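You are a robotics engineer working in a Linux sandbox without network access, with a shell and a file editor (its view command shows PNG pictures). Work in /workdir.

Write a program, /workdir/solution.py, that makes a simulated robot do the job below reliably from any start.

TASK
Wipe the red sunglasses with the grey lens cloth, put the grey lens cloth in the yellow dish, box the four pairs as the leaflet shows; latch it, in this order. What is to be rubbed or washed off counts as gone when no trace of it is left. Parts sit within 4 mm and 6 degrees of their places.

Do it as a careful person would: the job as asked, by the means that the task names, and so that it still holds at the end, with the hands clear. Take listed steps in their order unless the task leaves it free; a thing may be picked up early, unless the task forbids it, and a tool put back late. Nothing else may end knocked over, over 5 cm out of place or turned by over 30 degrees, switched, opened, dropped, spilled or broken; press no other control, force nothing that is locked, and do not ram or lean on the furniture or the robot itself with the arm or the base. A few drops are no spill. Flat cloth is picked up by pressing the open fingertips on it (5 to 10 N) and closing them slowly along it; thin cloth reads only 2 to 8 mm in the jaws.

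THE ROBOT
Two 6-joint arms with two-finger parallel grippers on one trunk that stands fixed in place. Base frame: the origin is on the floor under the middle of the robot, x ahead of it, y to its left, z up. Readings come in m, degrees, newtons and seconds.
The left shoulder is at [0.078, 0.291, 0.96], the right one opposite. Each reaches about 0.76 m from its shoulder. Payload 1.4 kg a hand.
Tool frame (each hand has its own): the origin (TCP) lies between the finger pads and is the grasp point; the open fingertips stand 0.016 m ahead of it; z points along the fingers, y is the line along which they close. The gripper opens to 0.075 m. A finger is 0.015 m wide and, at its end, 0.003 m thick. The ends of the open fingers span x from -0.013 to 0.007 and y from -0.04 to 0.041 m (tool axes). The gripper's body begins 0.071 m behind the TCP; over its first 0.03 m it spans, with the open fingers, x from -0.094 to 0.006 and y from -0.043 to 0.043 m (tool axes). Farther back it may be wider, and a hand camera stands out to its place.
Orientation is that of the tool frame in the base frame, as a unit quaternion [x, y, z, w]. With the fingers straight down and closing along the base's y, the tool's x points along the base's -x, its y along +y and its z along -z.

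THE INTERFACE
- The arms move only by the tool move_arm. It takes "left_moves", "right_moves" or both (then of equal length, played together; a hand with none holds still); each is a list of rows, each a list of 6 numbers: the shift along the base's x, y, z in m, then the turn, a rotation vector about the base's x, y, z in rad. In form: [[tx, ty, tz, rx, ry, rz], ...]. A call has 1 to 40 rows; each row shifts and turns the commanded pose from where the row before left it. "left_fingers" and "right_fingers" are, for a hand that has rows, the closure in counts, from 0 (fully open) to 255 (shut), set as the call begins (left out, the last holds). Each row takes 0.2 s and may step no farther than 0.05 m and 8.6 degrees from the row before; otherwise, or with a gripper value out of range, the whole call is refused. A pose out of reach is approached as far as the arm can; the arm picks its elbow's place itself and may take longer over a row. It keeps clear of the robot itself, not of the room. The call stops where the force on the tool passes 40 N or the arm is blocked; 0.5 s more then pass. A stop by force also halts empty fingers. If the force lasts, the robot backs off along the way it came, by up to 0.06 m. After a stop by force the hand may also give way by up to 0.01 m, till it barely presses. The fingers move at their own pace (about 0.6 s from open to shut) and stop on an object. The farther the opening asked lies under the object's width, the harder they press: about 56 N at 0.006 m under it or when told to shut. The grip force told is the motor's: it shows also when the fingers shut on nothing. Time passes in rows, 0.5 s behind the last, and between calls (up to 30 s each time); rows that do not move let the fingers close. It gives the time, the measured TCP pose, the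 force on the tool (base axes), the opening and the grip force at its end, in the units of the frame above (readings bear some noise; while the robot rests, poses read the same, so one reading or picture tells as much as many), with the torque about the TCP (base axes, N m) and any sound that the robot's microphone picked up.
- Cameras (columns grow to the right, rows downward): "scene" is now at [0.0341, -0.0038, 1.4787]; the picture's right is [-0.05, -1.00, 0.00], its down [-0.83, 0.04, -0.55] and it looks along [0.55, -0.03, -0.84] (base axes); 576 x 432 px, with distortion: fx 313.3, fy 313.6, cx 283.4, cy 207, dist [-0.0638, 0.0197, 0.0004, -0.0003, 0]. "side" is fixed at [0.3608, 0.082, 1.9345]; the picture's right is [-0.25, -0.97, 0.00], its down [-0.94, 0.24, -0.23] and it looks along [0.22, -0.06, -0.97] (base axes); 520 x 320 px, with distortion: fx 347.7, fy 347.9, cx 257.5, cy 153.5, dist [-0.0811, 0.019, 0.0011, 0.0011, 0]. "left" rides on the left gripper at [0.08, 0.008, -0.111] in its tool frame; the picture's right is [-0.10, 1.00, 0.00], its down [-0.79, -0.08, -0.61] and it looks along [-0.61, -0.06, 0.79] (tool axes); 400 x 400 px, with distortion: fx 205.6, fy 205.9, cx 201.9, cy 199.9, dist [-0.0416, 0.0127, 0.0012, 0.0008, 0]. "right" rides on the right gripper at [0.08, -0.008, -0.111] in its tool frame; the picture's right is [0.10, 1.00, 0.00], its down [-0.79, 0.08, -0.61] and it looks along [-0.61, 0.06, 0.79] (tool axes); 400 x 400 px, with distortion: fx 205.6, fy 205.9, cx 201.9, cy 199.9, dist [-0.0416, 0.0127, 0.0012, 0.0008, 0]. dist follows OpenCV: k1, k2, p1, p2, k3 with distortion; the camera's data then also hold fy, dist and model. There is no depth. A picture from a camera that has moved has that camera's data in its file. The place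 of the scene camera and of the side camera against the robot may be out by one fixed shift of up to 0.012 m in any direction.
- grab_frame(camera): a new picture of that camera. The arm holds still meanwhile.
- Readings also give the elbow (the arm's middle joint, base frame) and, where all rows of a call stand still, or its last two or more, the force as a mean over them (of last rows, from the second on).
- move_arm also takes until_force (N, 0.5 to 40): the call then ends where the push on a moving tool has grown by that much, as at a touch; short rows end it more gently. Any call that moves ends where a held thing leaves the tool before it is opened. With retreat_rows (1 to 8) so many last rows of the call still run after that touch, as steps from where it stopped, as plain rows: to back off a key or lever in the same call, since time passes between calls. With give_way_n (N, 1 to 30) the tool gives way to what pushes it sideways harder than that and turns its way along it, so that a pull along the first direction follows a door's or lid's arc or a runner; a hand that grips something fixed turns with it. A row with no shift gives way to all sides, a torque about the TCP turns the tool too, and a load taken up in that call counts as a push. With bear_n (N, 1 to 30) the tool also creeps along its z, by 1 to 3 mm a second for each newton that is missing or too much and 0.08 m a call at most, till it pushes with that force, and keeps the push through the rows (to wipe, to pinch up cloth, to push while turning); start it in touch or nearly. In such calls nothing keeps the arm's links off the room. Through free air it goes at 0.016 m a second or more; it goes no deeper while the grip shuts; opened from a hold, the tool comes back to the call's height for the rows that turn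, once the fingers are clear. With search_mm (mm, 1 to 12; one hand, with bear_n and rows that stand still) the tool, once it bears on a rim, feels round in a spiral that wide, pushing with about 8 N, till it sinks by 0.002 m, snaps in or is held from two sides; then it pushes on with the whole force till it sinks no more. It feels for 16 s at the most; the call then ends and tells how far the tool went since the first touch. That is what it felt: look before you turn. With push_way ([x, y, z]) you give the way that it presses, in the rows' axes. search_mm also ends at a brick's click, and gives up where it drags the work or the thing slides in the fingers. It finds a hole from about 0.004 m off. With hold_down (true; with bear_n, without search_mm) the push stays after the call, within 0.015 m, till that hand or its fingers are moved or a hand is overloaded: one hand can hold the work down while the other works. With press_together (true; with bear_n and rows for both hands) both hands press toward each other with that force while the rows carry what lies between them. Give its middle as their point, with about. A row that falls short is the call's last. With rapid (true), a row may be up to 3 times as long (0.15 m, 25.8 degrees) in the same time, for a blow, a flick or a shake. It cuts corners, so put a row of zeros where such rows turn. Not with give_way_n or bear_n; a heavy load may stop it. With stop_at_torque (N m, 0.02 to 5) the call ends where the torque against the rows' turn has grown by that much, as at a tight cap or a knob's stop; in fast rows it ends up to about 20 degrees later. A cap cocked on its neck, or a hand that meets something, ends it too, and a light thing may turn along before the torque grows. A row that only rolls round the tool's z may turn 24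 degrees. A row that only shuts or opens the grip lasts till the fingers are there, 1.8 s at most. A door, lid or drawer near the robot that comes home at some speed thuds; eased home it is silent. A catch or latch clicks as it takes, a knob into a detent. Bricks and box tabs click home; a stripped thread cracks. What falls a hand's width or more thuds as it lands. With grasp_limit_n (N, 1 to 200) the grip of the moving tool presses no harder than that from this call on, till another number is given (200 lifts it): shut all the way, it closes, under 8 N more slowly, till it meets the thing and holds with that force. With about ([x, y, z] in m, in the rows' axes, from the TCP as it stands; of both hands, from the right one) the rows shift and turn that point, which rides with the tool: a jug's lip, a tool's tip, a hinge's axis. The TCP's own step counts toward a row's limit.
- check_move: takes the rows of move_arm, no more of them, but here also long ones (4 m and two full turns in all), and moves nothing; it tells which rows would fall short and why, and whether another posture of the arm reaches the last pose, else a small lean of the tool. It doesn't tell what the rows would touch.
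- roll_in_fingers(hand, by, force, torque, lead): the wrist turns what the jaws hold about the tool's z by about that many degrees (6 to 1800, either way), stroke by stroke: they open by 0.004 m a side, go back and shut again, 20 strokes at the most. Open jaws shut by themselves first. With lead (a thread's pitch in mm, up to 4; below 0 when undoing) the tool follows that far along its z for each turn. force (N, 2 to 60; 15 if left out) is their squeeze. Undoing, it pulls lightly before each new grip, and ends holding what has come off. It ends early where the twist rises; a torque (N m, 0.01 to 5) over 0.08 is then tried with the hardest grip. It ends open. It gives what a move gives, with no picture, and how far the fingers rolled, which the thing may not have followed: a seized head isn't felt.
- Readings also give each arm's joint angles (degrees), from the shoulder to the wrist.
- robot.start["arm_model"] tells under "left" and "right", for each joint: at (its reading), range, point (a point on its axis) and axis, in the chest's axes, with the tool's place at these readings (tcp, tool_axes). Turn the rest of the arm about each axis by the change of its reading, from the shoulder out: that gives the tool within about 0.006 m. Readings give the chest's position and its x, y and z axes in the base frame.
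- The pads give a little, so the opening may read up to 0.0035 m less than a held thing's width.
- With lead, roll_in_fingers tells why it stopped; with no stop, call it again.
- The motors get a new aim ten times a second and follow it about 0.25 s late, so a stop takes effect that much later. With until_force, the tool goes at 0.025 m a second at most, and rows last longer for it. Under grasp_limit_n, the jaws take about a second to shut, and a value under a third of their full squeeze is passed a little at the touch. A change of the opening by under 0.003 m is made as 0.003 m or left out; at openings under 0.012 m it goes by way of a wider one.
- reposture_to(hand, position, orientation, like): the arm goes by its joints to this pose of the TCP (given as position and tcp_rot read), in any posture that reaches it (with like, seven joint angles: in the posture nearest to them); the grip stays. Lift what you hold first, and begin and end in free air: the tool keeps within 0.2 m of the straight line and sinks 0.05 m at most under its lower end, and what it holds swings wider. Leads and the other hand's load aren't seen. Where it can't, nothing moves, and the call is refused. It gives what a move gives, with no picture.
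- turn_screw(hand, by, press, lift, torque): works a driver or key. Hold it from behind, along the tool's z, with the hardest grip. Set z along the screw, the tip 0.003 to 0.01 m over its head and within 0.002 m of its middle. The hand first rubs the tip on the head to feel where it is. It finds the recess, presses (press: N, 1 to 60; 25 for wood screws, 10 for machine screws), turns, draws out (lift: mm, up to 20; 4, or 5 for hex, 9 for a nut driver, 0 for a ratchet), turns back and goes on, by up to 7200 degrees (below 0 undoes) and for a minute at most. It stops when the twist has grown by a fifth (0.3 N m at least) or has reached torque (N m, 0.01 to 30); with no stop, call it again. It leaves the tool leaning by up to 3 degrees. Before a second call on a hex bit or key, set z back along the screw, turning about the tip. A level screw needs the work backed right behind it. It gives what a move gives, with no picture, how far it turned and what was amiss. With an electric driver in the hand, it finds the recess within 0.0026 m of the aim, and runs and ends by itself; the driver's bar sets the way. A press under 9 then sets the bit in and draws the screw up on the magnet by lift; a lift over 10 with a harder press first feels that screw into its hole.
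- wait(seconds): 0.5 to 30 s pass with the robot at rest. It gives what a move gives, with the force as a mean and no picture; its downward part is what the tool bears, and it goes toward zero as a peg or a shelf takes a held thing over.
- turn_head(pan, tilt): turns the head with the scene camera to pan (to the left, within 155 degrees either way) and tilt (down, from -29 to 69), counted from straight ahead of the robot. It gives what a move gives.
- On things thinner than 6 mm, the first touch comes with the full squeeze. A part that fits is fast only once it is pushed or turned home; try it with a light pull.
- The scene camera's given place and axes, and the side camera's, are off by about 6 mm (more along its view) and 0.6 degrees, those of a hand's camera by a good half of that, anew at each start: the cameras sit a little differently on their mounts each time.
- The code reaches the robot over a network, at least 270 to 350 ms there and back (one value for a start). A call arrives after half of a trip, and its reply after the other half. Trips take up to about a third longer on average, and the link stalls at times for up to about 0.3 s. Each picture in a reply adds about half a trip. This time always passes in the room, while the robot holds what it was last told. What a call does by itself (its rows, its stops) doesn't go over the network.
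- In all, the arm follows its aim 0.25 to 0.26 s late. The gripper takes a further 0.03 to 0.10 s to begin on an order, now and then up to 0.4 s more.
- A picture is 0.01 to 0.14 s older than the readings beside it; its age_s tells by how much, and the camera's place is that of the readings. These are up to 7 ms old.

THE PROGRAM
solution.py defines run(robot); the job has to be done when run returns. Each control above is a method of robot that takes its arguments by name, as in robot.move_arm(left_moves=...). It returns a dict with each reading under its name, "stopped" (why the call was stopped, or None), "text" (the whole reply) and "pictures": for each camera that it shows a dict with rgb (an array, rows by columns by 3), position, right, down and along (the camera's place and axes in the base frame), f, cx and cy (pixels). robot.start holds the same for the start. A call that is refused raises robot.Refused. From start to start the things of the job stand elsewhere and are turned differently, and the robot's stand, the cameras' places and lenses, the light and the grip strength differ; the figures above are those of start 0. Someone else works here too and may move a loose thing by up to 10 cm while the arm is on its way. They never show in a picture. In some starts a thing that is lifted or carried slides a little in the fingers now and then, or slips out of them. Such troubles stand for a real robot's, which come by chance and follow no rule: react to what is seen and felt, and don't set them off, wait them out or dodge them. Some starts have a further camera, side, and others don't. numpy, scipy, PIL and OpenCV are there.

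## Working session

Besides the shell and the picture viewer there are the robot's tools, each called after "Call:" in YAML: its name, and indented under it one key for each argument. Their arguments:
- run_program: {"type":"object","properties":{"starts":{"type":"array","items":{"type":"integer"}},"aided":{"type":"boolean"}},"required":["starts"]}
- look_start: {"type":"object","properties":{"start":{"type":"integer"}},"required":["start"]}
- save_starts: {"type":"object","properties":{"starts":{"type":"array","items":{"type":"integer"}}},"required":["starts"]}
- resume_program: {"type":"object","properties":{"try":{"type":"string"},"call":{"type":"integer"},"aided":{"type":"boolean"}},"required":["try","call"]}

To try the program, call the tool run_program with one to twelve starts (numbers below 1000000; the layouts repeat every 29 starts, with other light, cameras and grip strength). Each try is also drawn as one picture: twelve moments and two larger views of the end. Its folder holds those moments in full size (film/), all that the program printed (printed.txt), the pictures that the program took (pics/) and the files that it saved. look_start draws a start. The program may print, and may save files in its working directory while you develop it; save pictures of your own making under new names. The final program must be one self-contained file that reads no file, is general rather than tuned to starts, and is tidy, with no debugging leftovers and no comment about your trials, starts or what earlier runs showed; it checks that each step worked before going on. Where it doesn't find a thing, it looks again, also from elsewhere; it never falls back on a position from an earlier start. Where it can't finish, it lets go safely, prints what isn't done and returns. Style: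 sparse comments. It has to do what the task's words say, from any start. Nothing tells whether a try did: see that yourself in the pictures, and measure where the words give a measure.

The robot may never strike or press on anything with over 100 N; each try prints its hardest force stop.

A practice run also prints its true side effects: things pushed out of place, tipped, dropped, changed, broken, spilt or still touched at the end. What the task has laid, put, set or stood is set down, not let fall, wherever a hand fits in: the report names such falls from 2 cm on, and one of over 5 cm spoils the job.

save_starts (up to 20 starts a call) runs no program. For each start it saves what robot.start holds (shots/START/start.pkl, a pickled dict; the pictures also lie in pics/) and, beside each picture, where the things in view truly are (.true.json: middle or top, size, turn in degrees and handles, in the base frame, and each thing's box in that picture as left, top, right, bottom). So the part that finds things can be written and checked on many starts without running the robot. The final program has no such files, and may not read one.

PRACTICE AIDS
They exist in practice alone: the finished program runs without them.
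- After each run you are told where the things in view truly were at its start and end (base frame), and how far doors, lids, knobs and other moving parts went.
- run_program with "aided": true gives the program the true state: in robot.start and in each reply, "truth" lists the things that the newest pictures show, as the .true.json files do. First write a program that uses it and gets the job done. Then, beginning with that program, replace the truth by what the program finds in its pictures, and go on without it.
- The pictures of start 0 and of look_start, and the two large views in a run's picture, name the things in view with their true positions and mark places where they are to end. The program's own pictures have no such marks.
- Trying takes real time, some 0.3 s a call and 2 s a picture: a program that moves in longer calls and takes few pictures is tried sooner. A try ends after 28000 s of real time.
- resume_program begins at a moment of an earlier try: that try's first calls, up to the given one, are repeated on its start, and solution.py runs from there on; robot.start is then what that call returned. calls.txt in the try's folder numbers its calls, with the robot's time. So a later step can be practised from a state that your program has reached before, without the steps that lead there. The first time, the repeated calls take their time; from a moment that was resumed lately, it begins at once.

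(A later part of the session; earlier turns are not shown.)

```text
truly, at the end (base frame, m): dish top [0.636, 0.219, 0.754], turned -90.0 degrees; green sunglasses middle [0.495, 0.0, 0.782], turned -91.0 degrees; orange sunglasses middle [0.451, 0.0, 0.781], turned -90.0 degrees; white sunglasses middle [0.406, 0.0, 0.782], turned -90.0 degrees; red sunglasses left temple middle [0.376, 0.006, 0.781], turned to 83.5 degrees (shut 84.0, open 0.0); brass clasp middle [0.337, 0.0, 0.778], turned to 0.0 degrees (shut 0.0, open 90.0); red sunglasses right temple middle [0.369, -0.005, 0.781], turned to 88.5 degrees (shut 88.0, open 0.0); sunglasses box lid middle [0.436, 0.0, 0.807], turned to -0.0 degrees (shut 0.0, open 100.0); white sunglasses left temple middle [0.421, 0.005, 0.781], turned to 83.5 degrees (shut 84.0, open 0.0); white sunglasses right temple middle [0.414, -0.005, 0.781], turned to 88.5 degrees (shut 88.0, open 0.0); spray cap middle [0.675, -0.259, 0.848], turned -110.0 degrees; orange sunglasses left temple middle [0.463, 0.016, 0.782], turned to 83.3 degrees (shut 84.0, open 0.0); orange sunglasses right temple middle [0.456, -0.017, 0.782], turned to 88.5 degrees (shut 88.0, open 0.0); yellow dish middle [0.636, 0.219, 0.759], turned -90.0 degrees; spray pump middle [0.675, -0.259, 0.799], turned -110.0 degrees; sunglasses box middle [0.436, 0.0, 0.769], turned -90.0 degrees
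truly, parts that move: red sunglasses left temple turns from 84 (shut) to 0 (open) degrees: 0 at the start, 0 to 83.5 on the way, 83.5 at the end; red sunglasses right temple turns from 88 (shut) to 0 (open) degrees: 0 at the start, 0 to 88.5 on the way, 88.5 at the end; orange sunglasses left temple turns from 84 (shut) to 0 (open) degrees: 0 at the start, 0 to 83.5 on the way, 83.3 at the end; green sunglasses right temple turns from 88 (shut) to 0 (open) degrees: 0 at the start, 0 to 88.5 on the way, 88.5 at the end; brass clasp turns from 0 (shut) to 90 (open) degrees: 90 at the start, -0 to 90 on the way, 0 at the end; sunglasses box lid turns from 0 (shut) to 100 (open) degrees: 100 at the start, -0 to 100 on the way, -0 at the end; orange sunglasses right temple turns from 88 (shut) to 0 (open) degrees: 0 at the start, 0 to 88.5 on the way, 88.5 at the end; green sunglasses left temple turns from 84 (shut) to 0 (open) degrees: 0 at the start, 0 to 83.5 on the way, 83.3 at the end
All steps are done.

start 99: the program ran to its end; ended at 748 s after 309 calls; force stops 0; side effects: none; picture: runs/057_start99/film.png
truly, at the start (base frame, m): red sunglasses middle [0.376, 0.245, 0.776], turned -90.0 degrees; dish top [0.636, 0.269, 0.754], turned -90.0 degrees; green sunglasses middle [0.376, -0.145, 0.776], turned -90.0 degrees; orange sunglasses middle [0.373, 0.415, 0.775], turned -90.0 degrees; white sunglasses middle [0.376, -0.32, 0.776], turned -90.0 degrees; white sunglasses left temple middle [0.465, -0.395, 0.775], turned to 0.0 degrees (shut 84.0, open 0.0); red sunglasses right temple middle [0.465, 0.32, 0.775], turned to 0.0 degrees (shut 88.0, open 0.0); red sunglasses left temple middle [0.465, 0.17, 0.775], turned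 to 0.0 degrees (shut 84.0, open 0.0); orange sunglasses left temple middle [0.46, 0.351, 0.776], turned to 0.0 degrees (shut 84.0, open 0.0); white sunglasses right temple middle [0.465, -0.245, 0.775], turned to 0.0 degrees (shut 88.0, open 0.0); green sunglasses left temple middle [0.465, -0.22, 0.776], turned to 0.0 degrees (shut 84.0, open 0.0); sunglasses box middle [0.437, 0.05, 0.769], turned -90.0 degrees; padded display board middle [0.437, 0.05, 0.751], turned -90.0 degrees; brass clasp middle [0.58, 0.05, 0.991], turned to 90.0 degrees (shut 0.0, open 90.0); orange sunglasses right temple middle [0.46, 0.479, 0.776], turned to 0.0 degrees (shut 88.0, open 0.0); sunglasses box lid middle [0.573, 0.05, 0.877], turned to 100.0 degrees (shut 0.0, open 100.0)
truly, at the end (base frame, m): red sunglasses middle [0.362, 0.051, 0.782], turned -90.0 degrees; dish top [0.636, 0.269, 0.754], turned -90.0 degrees; green sunglasses middle [0.498, 0.05, 0.782], turned -91.0 degrees; orange sunglasses middle [0.451, 0.051, 0.781], turned -91.0 degrees; white sunglasses middle [0.408, 0.051, 0.782], turned -92.0 degrees; brass clasp middle [0.338, 0.05, 0.778], turned to 0.0 degrees (shut 0.0, open 90.0); red sunglasses right temple middle [0.369, 0.045, 0.781], turned to 88.5 degrees (shut 88.0, open 0.0); sunglasses box lid middle [0.437, 0.05, 0.807], turned to -0.0 degrees (shut 0.0, open 100.0); white sunglasses left temple middle [0.423, 0.056, 0.781], turned to 83.5 degrees (shut 84.0, open 0.0); white sunglasses right temple middle [0.415, 0.045, 0.781], turned to 88.5 degrees (shut 88.0, open 0.0); orange sunglasses left temple middle [0.464, 0.067, 0.782], turned to 83.3 degrees (shut 84.0, open 0.0); sunglasses box middle [0.437, 0.05, 0.769], turned -90.0 degrees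; padded display board middle [0.437, 0.05, 0.751], turned -90.0 degrees; orange sunglasses right temple middle [0.456, 0.035, 0.782], turned to 88.5 degrees (shut 88.0, open 0.0); yellow dish middle [0.636, 0.269, 0.759], turned -90.0 degrees; green sunglasses left temple middle [0.513, 0.055, 0.782], turned to 83.5 degrees (shut 84.0, open 0.0)
truly, parts that move: white sunglasses left temple turns from 84 (shut) to 0 (open) degrees: 0 at the start, 0 to 83.5 on the way, 83.5 at the end; red sunglasses right temple turns from 88 (shut) to 0 (open) degrees: 0 at the start, 0 to 88.5 on the way, 88.5 at the end; red sunglasses left temple turns from 84 (shut) to 0 (open) degrees: 0 at the start, 0 to 83.5 on the way, 83.5 at the end; orange sunglasses left temple turns from 84 (shut) to 0 (open) degrees: 0 at the start, 0 to 83.5 on the way, 83.3 at the end; white sunglasses right temple turns from 88 (shut) to 0 (open) degrees: 0 at the start, 0 to 88.5 on the way, 88.5 at the end; green sunglasses left temple turns from 84 (shut) to 0 (open) degrees: 0 at the start, 0 to 83.5 on the way, 83.5 at the end; brass clasp turns from 0 (shut) to 90 (open) degrees: 90 at the start, -0 to 90 on the way, 0 at the end; orange sunglasses right temple turns from 88 (shut) to 0 (open) degrees: 0 at the start, 0 to 88.5 on the way, 88.5 at the end
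All steps are done.

start 102: the program ran to its end; ended at 796 s after 344 calls; force stops 0; side effects: none; picture: runs/057_start102/film.png
truly, at the start (base frame, m): red sunglasses middle [0.376, 0.095, 0.776], turned -90.0 degrees; dish top [0.636, 0.119, 0.754], turned -90.0 degrees; green sunglasses middle [0.376, -0.295, 0.776], turned -90.0 degrees; orange sunglasses middle [0.373, 0.265, 0.775], turned -90.0 degrees; white sunglasses middle [0.376, -0.47, 0.776], turned -90.0 degrees; green sunglasses right temple middle [0.465, -0.22, 0.776], turned to 0.0 degrees (shut 88.0, open 0.0); sunglasses box middle [0.437, -0.1, 0.769], turned -90.0 degrees; red sunglasses right temple middle [0.465, 0.17, 0.775], turned to 0.0 degrees (shut 88.0, open 0.0); brass clasp middle [0.58, -0.1, 0.991], turned to 90.0 degrees (shut 0.0, open 90.0); orange sunglasses left temple middle [0.46, 0.201, 0.776], turned to 0.0 degrees (shut 84.0, open 0.0); padded display board middle [0.437, -0.1, 0.751], turned -90.0 degrees; sunglasses box lid middle [0.573, -0.1, 0.877], turned to 100.0 degrees (shut 0.0, open 100.0); red sunglasses left temple middle [0.465, 0.02, 0.775], turned to 0.0 degrees (shut 84.0, open 0.0); green sunglasses left temple middle [0.465, -0.37, 0.776], turned to 0.0 degrees (shut 84.0, open 0.0); white sunglasses right temple middle [0.465, -0.395, 0.775], turned to 0.0 degrees (shut 88.0, open 0.0); orange sunglasses right temple middle [0.46, 0.329, 0.776], turned to 0.0 degrees (shut 88.0, open 0.0)
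truly, at the end (base frame, m): red sunglasses middle [0.362, -0.099, 0.782], turned -91.0 degrees; dish top [0.636, 0.119, 0.754], turned -90.0 degrees; green sunglasses middle [0.498, -0.101, 0.782], turned -90.0 degrees; white sunglasses middle [0.407, -0.1, 0.782], turned -90.0 degrees; brass clasp middle [0.338, -0.1, 0.778], turned to -0.0 degrees (shut 0.0, open 90.0); sunglasses box lid middle [0.437, -0.1, 0.807], turned to -0.0 degrees (shut 0.0, open 100.0); sunglasses box middle [0.437, -0.1, 0.769], turned -90.0 degrees; padded display board middle [0.437, -0.1, 0.751], turned -90.0 degrees; spray cap middle [0.675, -0.359, 0.848], turned -110.0 degrees; spray pump middle [0.675, -0.359, 0.799], turned -110.0 degrees; spray bottle middle [0.675, -0.359, 0.791], turned -110.0 degrees
truly, parts that move: green sunglasses right temple turns from 88 (shut) to 0 (open) degrees: 0 at the start, 0 to 88.5 on the way, 88.5 at the end; red sunglasses right temple turns from 88 (shut) to 0 (open) degrees: 0 at the start, 0 to 88.5 on the way, 88.5 at the end; brass clasp turns from 0 (shut) to 90 (open) degrees: 90 at the start, -0 to 90 on the way, -0 at the end; orange sunglasses left temple turns from 84 (shut) to 0 (open) degrees: 0 at the start, 0 to 83.5 on the way, 83.3 at the end; sunglasses box lid turns from 0 (shut) to 100 (open) degrees: 100 at the start, -0 to 100 on the way, -0 at the end; red sunglasses left temple turns from 84 (shut) to 0 (open) degrees: 0 at the start, 0 to 83.5 on the way, 83.5 at the end; green sunglasses left temple turns from 84 (shut) to 0 (open) degrees: 0 at the start, 0 to 83.5 on the way, 83.5 at the end; white sunglasses right temple turns from 88 (shut) to 0 (open) degrees: 0 at the start, 0 to 88.5 on the way, 88.5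 at the end
All steps are done.

start 106: the program ran to its end; ended at 874 s after 376 calls; force stops 0; side effects: none; picture: runs/057_start106/film.png
truly, at the start (base frame, m): red sunglasses middle [0.376, 0.245, 0.776], turned -90.0 degrees; dish top [0.636, 0.269, 0.754], turned -90.0 degrees; green sunglasses middle [0.376, -0.145, 0.776], turned -90.0 degrees; orange sunglasses middle [0.373, 0.415, 0.775], turned -90.0 degrees; white sunglasses middle [0.376, -0.32, 0.776], turned -90.0 degrees; red sunglasses right temple middle [0.465, 0.32, 0.775], turned to 0.0 degrees (shut 88.0, open 0.0); orange sunglasses left temple middle [0.46, 0.351, 0.776], turned to 0.0 degrees (shut 84.0, open 0.0); red sunglasses left temple middle [0.465, 0.17, 0.775], turned to 0.0 degrees (shut 84.0, open 0.0); white sunglasses left temple middle [0.465, -0.395, 0.775], turned to 0.0 degrees (shut 84.0, open 0.0); orange sunglasses right temple middle [0.46, 0.479, 0.776], turned to 0.0 degrees (shut 88.0, open 0.0); white sunglasses right temple middle [0.465, -0.245, 0.775], turned to 0.0 degrees (shut 88.0, open 0.0); green sunglasses left temple middle [0.465, -0.22, 0.776], turned to 0.0 degrees (shut 84.0, open 0.0); sunglasses box middle [0.437, 0.05, 0.769], turned -90.0 degrees; padded display board middle [0.437, 0.05, 0.751], turned -90.0 degrees; brass clasp middle [0.58, 0.05, 0.991], turned to 90.0 degrees (shut 0.0, open 90.0); sunglasses box lid middle [0.573, 0.05, 0.877], turned to 100.0 degrees (shut 0.0, open 100.0)
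truly, at the end (base frame, m): dish top [0.636, 0.269, 0.754], turned -90.0 degrees; green sunglasses middle [0.498, 0.051, 0.782], turned -90.0 degrees; orange sunglasses middle [0.45, 0.05, 0.781], turned -90.0 degrees; white sunglasses middle [0.406, 0.051, 0.782], turned -91.0 degrees; brass clasp middle [0.338, 0.05, 0.778], turned to 0.0 degrees (shut 0.0, open 90.0); sunglasses box lid middle [0.437, 0.05, 0.807], turned to -0.0 degrees (shut 0.0, open 100.0); white sunglasses left temple middle [0.421, 0.055, 0.781], turned to 83.5 degrees (shut 84.0, open 0.0); sunglasses box middle [0.437, 0.05, 0.769], turned -90.0 degrees; padded display board middle [0.437, 0.05, 0.751], turned -90.0 degrees; orange sunglasses right temple middle [0.455, 0.033, 0.782], turned to 88.5 degrees (shut 88.0, open 0.0); green sunglasses left temple middle [0.514, 0.056, 0.782], turned to 82.7 degrees (shut 84.0, open 0.0); yellow dish middle [0.636, 0.269, 0.759], turned -90.0 degrees; spray cap middle [0.675, -0.209, 0.848], turned -110.0 degrees
truly, parts that move: red sunglasses right temple turns from 88 (shut) to 0 (open) degrees: 0 at the start, 0 to 88.5 on the way, 88.5 at the end; orange sunglasses left temple turns from 84 (shut) to 0 (open) degrees: 0 at the start, 0 to 83.5 on the way, 83.3 at the end; red sunglasses left temple turns from 84 (shut) to 0 (open) degrees: 0 at the start, 0 to 83.5 on the way, 83.5 at the end; white sunglasses left temple turns from 84 (shut) to 0 (open) degrees: 0 at the start, 0 to 83.5 on the way, 83.5 at the end; orange sunglasses right temple turns from 88 (shut) to 0 (open) degrees: 0 at the start, 0 to 88.5 on the way, 88.5 at the end; white sunglasses right temple turns from 88 (shut) to 0 (open) degrees: 0 at the start, 0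 to 88.5 on the way, 88.5 at the end; green sunglasses left temple turns from 84 (shut) to 0 (open) degrees: 0 at the start, 0 to 83.5 on the way, 82.7 at the end; brass clasp turns from 0 (shut) to 90 (open) degrees: 90 at the start, -0 to 90 on the way, 0 at the end
All steps are done.

start 111: the program ran to its end; ended at 797 s after 337 calls; force stops 0; side effects: none; picture: runs/057_start111/film.png
truly, at the start (base frame, m): red sunglasses middle [0.426, 0.195, 0.776], turned -90.0 degrees; dish top [0.686, 0.219, 0.754], turned -90.0 degrees; green sunglasses middle [0.426, -0.195, 0.776], turned -90.0 degrees; orange sunglasses middle [0.423, 0.365, 0.775], turned -90.0 degrees; white sunglasses middle [0.426, -0.37, 0.776], turned -90.0 degrees; red sunglasses right temple middle [0.515, 0.27, 0.775], turned to 0.0 degrees (shut 88.0, open 0.0); orange sunglasses left temple middle [0.51, 0.301, 0.776], turned to 0.0 degrees (shut 84.0, open 0.0); red sunglasses left temple middle [0.515, 0.12, 0.775], turned to 0.0 degrees (shut 84.0, open 0.0); sunglasses box middle [0.487, 0.0, 0.769], turned -90.0 degrees; padded display board middle [0.487, 0.0, 0.751], turned -90.0 degrees; green sunglasses right temple middle [0.515, -0.12, 0.776], turned to 0.0 degrees (shut 88.0, open 0.0); orange sunglasses right temple middle [0.51, 0.429, 0.776], turned to 0.0 degrees (shut 88.0, open 0.0); brass clasp middle [0.63, 0.0, 0.991], turned to 90.0 degrees (shut 0.0, open 90.0); sunglasses box lid middle [0.623, 0.0, 0.877], turned to 100.0 degrees (shut 0.0, open 100.0); green sunglasses left temple middle [0.515, -0.27, 0.776], turned to 0.0 degrees (shut 84.0, open 0.0); white sunglasses right temple middle [0.515, -0.295, 0.775], turned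 to 0.0 degrees (shut 88.0, open 0.0)
truly, at the end (base frame, m): red sunglasses middle [0.41, 0.0, 0.782], turned -90.0 degrees; dish top [0.686, 0.219, 0.754], turned -90.0 degrees; green sunglasses middle [0.547, 0.0, 0.782], turned -90.0 degrees; orange sunglasses middle [0.498, 0.0, 0.781], turned -90.0 degrees; white sunglasses middle [0.457, -0.001, 0.782], turned -90.0 degrees; brass clasp middle [0.387, 0.0, 0.778], turned to 0.0 degrees (shut 0.0, open 90.0); sunglasses box lid middle [0.486, 0.0, 0.807], turned to -0.0 degrees (shut 0.0, open 100.0)
truly, parts that move: red sunglasses right temple turns from 88 (shut) to 0 (open) degrees: 0 at the start, 0 to 88.5 on the way, 88.5 at the end; orange sunglasses left temple turns from 84 (shut) to 0 (open) degrees: 0 at the start, 0 to 83.5 on the way, 83.3 at the end; red sunglasses left temple turns from 84 (shut) to 0 (open) degrees: 0 at the start, 0 to 83.5 on the way, 83.5 at the end; green sunglasses right temple turns from 88 (shut) to 0 (open) degrees: 0 at the start, 0 to 88.5 on the way, 88.5 at the end; orange sunglasses right temple turns from 88 (shut) to 0 (open) degrees: 0 at the start, 0 to 88.5 on the way, 88.5 at the end; brass clasp turns from 0 (shut) to 90 (open) degrees: 90 at the start, -0 to 90 on the way, 0 at the end; sunglasses box lid turns from 0 (shut) to 100 (open) degrees: 100 at the start, -0 to 100 on the way, -0 at the end; green sunglasses left temple turns from 84 (shut) to 0 (open) degrees: 0 at the start, 0 to 83.5 on the way, 83.5 at the end
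All steps are done.

start 2027: the program ran to its end; ended at 781 s after 341 calls; force stops 0; side effects: none; picture: runs/057_start2027/film.png
truly, at the start (base frame, m): red sunglasses middle [0.426, 0.195, 0.776], turned -90.0 degrees; dish top [0.686, 0.219, 0.754], turned -90.0 degrees; green sunglasses middle [0.426, -0.195, 0.776], turned -90.0 degrees; orange sunglasses middle [0.423, 0.365, 0.775], turned -90.0 degrees; white sunglasses middle [0.426, -0.37, 0.776], turned -90.0 degrees; white sunglasses left temple middle [0.515, -0.445, 0.775], turned to 0.0 degrees (shut 84.0, open 0.0); red sunglasses right temple middle [0.515, 0.27, 0.775], turned to 0.0 degrees (shut 88.0, open 0.0); orange sunglasses left temple middle [0.51, 0.301, 0.776], turned to 0.0 degrees (shut 84.0, open 0.0); white sunglasses right temple middle [0.515, -0.295, 0.775], turned to 0.0 degrees (shut 88.0, open 0.0); green sunglasses left temple middle [0.515, -0.27, 0.776], turned to 0.0 degrees (shut 84.0, open 0.0); red sunglasses left temple middle [0.515, 0.12, 0.775], turned to 0.0 degrees (shut 84.0, open 0.0); orange sunglasses right temple middle [0.51, 0.429, 0.776], turned to 0.0 degrees (shut 88.0, open 0.0); sunglasses box middle [0.487, 0.0, 0.769], turned -90.0 degrees; padded display board middle [0.487, 0.0, 0.751], turned -90.0 degrees; brass clasp middle [0.63, 0.0, 0.991], turned to 90.0 degrees (shut 0.0, open 90.0); green sunglasses right temple middle [0.515, -0.12, 0.776], turned to 0.0 degrees (shut 88.0, open 0.0)
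truly, at the end (base frame, m): red sunglasses middle [0.411, 0.0, 0.782], turned -89.0 degrees; dish top [0.686, 0.219, 0.754], turned -90.0 degrees; green sunglasses middle [0.548, -0.001, 0.782], turned -89.0 degrees; orange sunglasses middle [0.503, -0.001, 0.781], turned -91.0 degrees; white sunglasses middle [0.458, -0.001, 0.782], turned -91.0 degrees; brass clasp middle [0.388, 0.0, 0.778], turned to 0.0 degrees (shut 0.0, open 90.0); sunglasses box lid middle [0.487, 0.0, 0.807], turned to -0.0 degrees (shut 0.0, open 100.0); white sunglasses left temple middle [0.473, 0.004, 0.781], turned to 83.5 degrees (shut 84.0, open 0.0); white sunglasses right temple middle [0.465, -0.006, 0.781], turned to 88.5 degrees (shut 88.0, open 0.0)
truly, parts that move: white sunglasses left temple turns from 84 (shut) to 0 (open) degrees: 0 at the start, 0 to 83.5 on the way, 83.5 at the end; red sunglasses right temple turns from 88 (shut) to 0 (open) degrees: 0 at the start, 0 to 88.5 on the way, 88.5 at the end; orange sunglasses left temple turns from 84 (shut) to 0 (open) degrees: 0 at the start, 0 to 83.5 on the way, 83.3 at the end; white sunglasses right temple turns from 88 (shut) to 0 (open) degrees: 0 at the start, 0 to 88.5 on the way, 88.5 at the end; green sunglasses left temple turns from 84 (shut) to 0 (open) degrees: 0 at the start, 0 to 83.5 on the way, 83.5 at the end; red sunglasses left temple turns from 84 (shut) to 0 (open) degrees: 0 at the start, 0 to 83.5 on the way, 83.5 at the end; orange sunglasses right temple turns from 88 (shut) to 0 (open) degrees: 0 at the start, 0 to 88.5 on the way, 88.5 at the end; brass clasp turns from 0 (shut) to 90 (open) degrees: 90 at the start, -0 to 90 on the way, 0 at the end
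All steps are done.

start 31415: the program ran to its end; ended at 741 s after 305 calls; force stops 0; side effects: none; picture: runs/057_start31415/film.png
truly, at the start (base frame, m): red sunglasses middle [0.426, 0.195, 0.776], turned -90.0 degrees; dish top [0.686, 0.219, 0.754], turned -90.0 degrees; green sunglasses middle [0.426, -0.195, 0.776], turned -90.0 degrees; orange sunglasses middle [0.423, 0.365, 0.775], turned -90.0 degrees; white sunglasses middle [0.426, -0.37, 0.776], turned -90.0 degrees; red sunglasses left temple middle [0.515, 0.12, 0.775], turned to 0.0 degrees (shut 84.0, open 0.0); white sunglasses left temple middle [0.515, -0.445, 0.775], turned to 0.0 degrees (shut 84.0, open 0.0); white sunglasses right temple middle [0.515, -0.295, 0.775], turned to 0.0 degrees (shut 88.0, open 0.0); sunglasses box middle [0.487, 0.0, 0.769], turned -90.0 degrees; padded display board middle [0.487, 0.0, 0.751], turned -90.0 degrees; green sunglasses left temple middle [0.515, -0.27, 0.776], turned to 0.0 degrees (shut 84.0, open 0.0); brass clasp middle [0.63, 0.0, 0.991], turned to 90.0 degrees (shut 0.0, open 90.0); sunglasses box lid middle [0.623, 0.0, 0.877], turned to 100.0 degrees (shut 0.0, open 100.0); orange sunglasses right temple middle [0.51, 0.429, 0.776], turned to 0.0 degrees (shut 88.0, open 0.0); green sunglasses right temple middle [0.515, -0.12, 0.776], turned to 0.0 degrees (shut 88.0, open 0.0); yellow dish middle [0.686, 0.219, 0.759], turned -90.0 degrees
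truly, at the end (base frame, m): red sunglasses middle [0.411, 0.0, 0.782], turned -89.0 degrees; dish top [0.686, 0.219, 0.754], turned -90.0 degrees; green sunglasses middle [0.547, -0.001, 0.782], turned -90.0 degrees; white sunglasses middle [0.456, -0.001, 0.782], turned -90.0 degrees; brass clasp middle [0.388, 0.0, 0.778], turned to 0.0 degrees (shut 0.0, open 90.0); sunglasses box lid middle [0.487, 0.0, 0.807], turned to -0.0 degrees (shut 0.0, open 100.0)
truly, parts that move: red sunglasses left temple turns from 84 (shut) to 0 (open) degrees: 0 at the start, 0 to 83.5 on the way, 83.5 at the end; white sunglasses left temple turns from 84 (shut) to 0 (open) degrees: 0 at the start, 0 to 83.5 on the way, 83.5 at the end; white sunglasses right temple turns from 88 (shut) to 0 (open) degrees: 0 at the start, 0 to 88.5 on the way, 88.5 at the end; green sunglasses left temple turns from 84 (shut) to 0 (open) degrees: 0 at the start, 0 to 83.5 on the way, 83.5 at the end; brass clasp turns from 0 (shut) to 90 (open) degrees: 90 at the start, -0 to 90 on the way, 0 at the end; sunglasses box lid turns from 0 (shut) to 100 (open) degrees: 100 at the start, -0 to 100 on the way, -0 at the end; orange sunglasses right temple turns from 88 (shut) to 0 (open) degrees: 0 at the start, 0 to 88.5 on the way, 88.5 at the end; green sunglasses right temple turns from 88 (shut) to 0 (open) degrees: 0 at the start, 0 to 88.5 on the way, 88.5 at the end
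All steps are done.

start 404040: the program ran to its end; ended at 794 s after 343 calls; force stops 0; side effects: none; picture: runs/057_start404040/film.png
truly, at the start (base frame, m): red sunglasses middle [0.376, 0.245, 0.776], turned -90.0 degrees; dish top [0.636, 0.269, 0.754], turned -90.0 degrees; green sunglasses middle [0.376, -0.145, 0.776], turned -90.0 degrees; orange sunglasses middle [0.373, 0.415, 0.775], turned -90.0 degrees; white sunglasses middle [0.376, -0.32, 0.776], turned -90.0 degrees; red sunglasses left temple middle [0.465, 0.17, 0.775], turned to 0.0 degrees (shut 84.0, open 0.0); red sunglasses right temple middle [0.465, 0.32, 0.775], turned to 0.0 degrees (shut 88.0, open 0.0); orange sunglasses left temple middle [0.46, 0.351, 0.776], turned to 0.0 degrees (shut 84.0, open 0.0); green sunglasses right temple middle [0.465, -0.07, 0.776], turned to 0.0 degrees (shut 88.0, open 0.0); sunglasses box middle [0.437, 0.05, 0.769], turned -90.0 degrees; padded display board middle [0.437, 0.05, 0.751], turned -90.0 degrees; brass clasp middle [0.58, 0.05, 0.991], turned to 90.0 degrees (shut 0.0, open 90.0); green sunglasses left temple middle [0.465, -0.22, 0.776], turned to 0.0 degrees (shut 84.0, open 0.0); sunglasses box lid middle [0.573, 0.05, 0.877], turned to 100.0 degrees (shut 0.0, open 100.0); white sunglasses right temple middle [0.465, -0.245, 0.775], turned to 0.0 degrees (shut 88.0, open 0.0); orange sunglasses right temple middle [0.46, 0.479, 0.776], turned to 0.0 degrees (shut 88.0, open 0.0)
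truly, at the end (base frame, m): dish top [0.636, 0.269, 0.754], turned -90.0 degrees; green sunglasses middle [0.498, 0.049, 0.782], turned -90.0 degrees; orange sunglasses middle [0.451, 0.05, 0.781], turned -91.0 degrees; white sunglasses middle [0.407, 0.052, 0.782], turned -90.0 degrees; brass clasp middle [0.339, 0.05, 0.778], turned to -0.0 degrees (shut 0.0, open 90.0); sunglasses box lid middle [0.437, 0.05, 0.807], turned to -0.0 degrees (shut 0.0, open 100.0); sunglasses box middle [0.437, 0.05, 0.769], turned -90.0 degrees; padded display board middle [0.437, 0.05, 0.751], turned -90.0 degrees; yellow dish middle [0.636, 0.269, 0.759], turned -90.0 degrees; spray cap middle [0.675, -0.209, 0.848], turned -110.0 degrees; spray pump middle [0.675, -0.209, 0.799], turned -110.0 degrees
truly, parts that move: red sunglasses left temple turns from 84 (shut) to 0 (open) degrees: 0 at the start, 0 to 83.5 on the way, 83.5 at the end; red sunglasses right temple turns from 88 (shut) to 0 (open) degrees: 0 at the start, 0 to 88.5 on the way, 88.5 at the end; orange sunglasses left temple turns from 84 (shut) to 0 (open) degrees: 0 at the start, 0 to 83.5 on the way, 83.3 at the end; green sunglasses right temple turns from 88 (shut) to 0 (open) degrees: 0 at the start, 0 to 88.5 on the way, 88.5 at the end; brass clasp turns from 0 (shut) to 90 (open) degrees: 90 at the start, -0 to 90 on the way, -0 at the end; green sunglasses left temple turns from 84 (shut) to 0 (open) degrees: 0 at the start, 0 to 83.5 on the way, 83.5 at the end; sunglasses box lid turns from 0 (shut) to 100 (open) degrees: 100 at the start, -0 to 100 on the way, -0 at the end; white sunglasses right temple turns from 88 (shut) to 0 (open) degrees: 0 at the start, 0 to 88.5 on the way, 88.5 at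 the end
All steps are done.

start 765432: the program ran to its end; ended at 747 s after 302 calls; force stops 0; side effects: none; picture: runs/057_start765432/film.png
truly, at the start (base frame, m): red sunglasses middle [0.426, 0.195, 0.776], turned -90.0 degrees; dish top [0.686, 0.219, 0.754], turned -90.0 degrees; green sunglasses middle [0.426, -0.195, 0.776], turned -90.0 degrees; orange sunglasses middle [0.423, 0.365, 0.775], turned -90.0 degrees; white sunglasses middle [0.426, -0.37, 0.776], turned -90.0 degrees; green sunglasses right temple middle [0.515, -0.12, 0.776], turned to 0.0 degrees (shut 88.0, open 0.0); sunglasses box middle [0.487, 0.0, 0.769], turned -90.0 degrees; padded display board middle [0.487, 0.0, 0.751], turned -90.0 degrees; green sunglasses left temple middle [0.515, -0.27, 0.776], turned to 0.0 degrees (shut 84.0, open 0.0); red sunglasses left temple middle [0.515, 0.12, 0.775], turned to 0.0 degrees (shut 84.0, open 0.0); brass clasp middle [0.63, 0.0, 0.991], turned to 90.0 degrees (shut 0.0, open 90.0); white sunglasses right temple middle [0.515, -0.295, 0.775], turned to 0.0 degrees (shut 88.0, open 0.0); sunglasses box lid middle [0.623, 0.0, 0.877], turned to 100.0 degrees (shut 0.0, open 100.0); red sunglasses right temple middle [0.515, 0.27, 0.775], turned to 0.0 degrees (shut 88.0, open 0.0); orange sunglasses left temple middle [0.51, 0.301, 0.776], turned to 0.0 degrees (shut 84.0, open 0.0); orange sunglasses right temple middle [0.51, 0.429, 0.776], turned to 0.0 degrees (shut 88.0, open 0.0)
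truly, at the end (base frame, m): red sunglasses middle [0.413, 0.002, 0.782], turned -89.0 degrees; dish top [0.686, 0.219, 0.754], turned -90.0 degrees; orange sunglasses middle [0.5, 0.0, 0.781], turned -90.0 degrees; white sunglasses middle [0.457, 0.0, 0.782], turned -90.0 degrees; brass clasp middle [0.388, 0.0, 0.778], turned to 0.0 degrees (shut 0.0, open 90.0); sunglasses box lid middle [0.487, 0.0, 0.807], turned to -0.0 degrees (shut 0.0, open 100.0)
truly, parts that move: green sunglasses right temple turns from 88 (shut) to 0 (open) degrees: 0 at the start, 0 to 88.5 on the way, 88.5 at the end; green sunglasses left temple turns from 84 (shut) to 0 (open) degrees: 0 at the start, 0 to 83.5 on the way, 83.5 at the end; red sunglasses left temple turns from 84 (shut) to 0 (open) degrees: 0 at the start, 0 to 83.5 on the way, 83.5 at the end; brass clasp turns from 0 (shut) to 90 (open) degrees: 90 at the start, -0 to 90 on the way, 0 at the end; white sunglasses right temple turns from 88 (shut) to 0 (open) degrees: 0 at the start, 0 to 88.5 on the way, 88.5 at the end; sunglasses box lid turns from 0 (shut) to 100 (open) degrees: 100 at the start, -0 to 100 on the way, -0 at the end; red sunglasses right temple turns from 88 (shut) to 0 (open) degrees: 0 at the start, 0 to 88.5 on the way, 88.5 at the end; orange sunglasses left temple turns from 84 (shut) to 0 (open) degrees: 0 at the start, 0 to 83.5 on the way, 83.3 at the end
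All steps are done.
```

```bash
cd /workdir && cmp solution.py final_057.py && echo same && wc -l solution.py && ls runs | grep ^057_ && ls shots | head -100 && sed -n 1,200p tools/endcheck.py
```

```text
same
1509 solution.py
057_start102
057_start106
057_start111
057_start2027
057_start31415
057_start404040
057_start765432
057_start90
057_start96
057_start97
057_start98
057_start99
0
1
10
1003
11
12
123453
13
14
15
16
17
18
19
2
20
21
22
23
24
25
26
27
271828
28
29
3
30
31
32
33
34
35
36
37
38
39
4
44
48
5
50021
6
61
67
68
69
7
70
73
75
79
8
9
# measures the boxed pairs in the pictures of an unaided run
import lib; lib.P=lambda *a:None
from replay2 import *
run=sys.argv[1]; o=run[4:]; last=None; seen=set()
for J,A,v,p,b in replay(run):
    rel=apply(inv(J.scene.box),A.tcp[:3,3])
    if abs(rel[1])<.03 and rel[2]<.065 and A.width<.02: last=min(SLOTS,key=lambda c:abs(SLOTS[c]-.02-rel[0]))
    if J.scene.shut:
        clasp_is_shut(v,J.scene.box); o+=' | clasp %d %.1f'%(v.fit.count,np.degrees(v.fit.x[3]))
    elif last and A.width>.07:
        pair=J.pairs[last]; pair.folds=FOLDED.copy(); last=None
        fit=pair.locate(v,[shift(back)@J.over_slot(pair,0,t) for t,back in ((0,0),(18,0),(35,.005),(55,.018))],SEATED,J.scene.box)
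        if fit:
            e=gap(J.over_slot(pair)@shift(z=.022),fit.pose@shift(z=.022)); o+=' | %s %+.1f %+.1f %.0f°'%(pair.colour[0],*mm(e[:2]),np.degrees(norm(e[3:])))
        else: o+=' | %s ?'%pair.colour[0]
print(o)
```

Call:
save_starts:
  starts: [90,96,97,98,99,102,106,111,2027,31415,404040,765432]

```text
shots/90: start.pkl, pics/000_scene.true.json, pics/000_right.true.json, pics/000_left.true.json, pics/000_side.true.json
shots/96: start.pkl, pics/000_scene.true.json, pics/000_right.true.json, pics/000_left.true.json, pics/000_side.true.json
shots/97: start.pkl, pics/000_scene.true.json, pics/000_right.true.json, pics/000_left.true.json, pics/000_side.true.json
shots/98: start.pkl, pics/000_scene.true.json, pics/000_right.true.json, pics/000_left.true.json, pics/000_side.true.json
shots/99: start.pkl, pics/000_scene.true.json, pics/000_right.true.json, pics/000_left.true.json, pics/000_side.true.json
shots/102: start.pkl, pics/000_scene.true.json, pics/000_right.true.json, pics/000_left.true.json, pics/000_side.true.json
shots/106: start.pkl, pics/000_scene.true.json, pics/000_right.true.json, pics/000_left.true.json, pics/000_side.true.json
shots/111: start.pkl, pics/000_scene.true.json, pics/000_right.true.json, pics/000_left.true.json, pics/000_side.true.json
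shots/2027: start.pkl, pics/000_scene.true.json, pics/000_right.true.json, pics/000_left.true.json, pics/000_side.true.json
shots/31415: start.pkl, pics/000_scene.true.json, pics/000_right.true.json, pics/000_left.true.json, pics/000_side.true.json
shots/404040: start.pkl, pics/000_scene.true.json, pics/000_right.true.json, pics/000_left.true.json, pics/000_side.true.json
shots/765432: start.pkl, pics/000_scene.true.json, pics/000_right.true.json, pics/000_left.true.json, pics/000_side.true.json
```

```bash
cd /workdir/tools && nproc && (ls ../runs | grep ^057_ | xargs -P 2 -I{} sh -c 'OMP_NUM_THREADS=1 python3 endcheck.py {}' 2>&1 | tee /workdir/endcheck_057.txt)
```

```text
2
start102 | g -0.2 -0.8 0° | o +0.0 +0.1 1° | w +2.2 +1.4 1° | w +0.2 -0.3 0° | r +0.8 +0.7 1° | clasp 11 -5.2 | clasp 31 0.4
start106 | g +0.2 -2.5 1° | g +1.4 +1.0 2° | o +4.8 +0.8 3° | o -0.4 -0.4 1° | w -0.5 +0.3 1° | r +0.9 +0.4 0° | clasp 14 -5.6 | clasp 27 0.4
start111 | g -0.3 -0.4 0° | o +5.0 -0.4 1° | o -1.7 -0.1 1° | w +1.1 -0.8 0° | r -0.1 -0.0 0° | clasp 12 -6.3 | clasp 31 -0.2
start2027 | g -0.2 -1.1 0° | o +2.2 -2.1 1° | o +2.1 -0.8 1° | w +1.0 -0.9 1° | r +0.1 -0.4 1° | clasp 10 -5.3 | clasp 27 -0.5
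start31415 | g -0.6 -1.0 0° | o +0.1 +0.1 0° | w -0.7 -0.9 0° | r -0.4 +0.2 1° | clasp 13 -4.9 | clasp 27 -0.3
start404040 | g -0.9 -1.1 1° | o +3.4 -0.6 1° | o -0.1 -0.2 1° | w -0.8 +1.4 0° | r +0.6 -0.1 1° | clasp 7 -2.7 | clasp 26 0.5
start765432 | g -0.5 +0.4 1° | o -1.5 -0.4 1° | w +0.2 -0.2 0° | r +0.8 +1.3 1° | clasp 12 -5.7 | clasp 31 -0.1
start90 | g +0.1 +0.3 2° | o +2.7 -1.3 0° | o -0.6 +0.8 1° | w -0.1 -1.4 1° | r +1.2 +1.3 0° | clasp 13 -5.7 | clasp 30 -0.4
start96 | g +0.4 -0.4 0° | o +6.1 +0.9 3° | o -0.1 +0.2 1° | w +0.7 +1.9 1° | r +1.5 +1.1 1° | clasp 14 -5.6 | clasp 29 -0.8
start97 | g +2.0 -0.7 1° | o +1.8 -1.7 0° | o -0.2 +0.0 1° | w +0.9 +0.2 1° | r +0.3 +0.4 1° | clasp 13 -5.5 | clasp 29 -0.3
start98 | g +2.9 -0.2 1° | g -2.0 -0.3 1° | o +0.6 -0.4 1° | w +0.1 +0.1 0° | r +0.8 +0.4 0° | clasp 10 -5.3 | clasp 29 0.4
start99 | g +0.1 -0.3 1° | o +0.0 +1.2 1° | w +0.4 +0.9 2° | r -0.2 +0.8 1° | clasp 14 -6.0 | clasp 31 0.1
```

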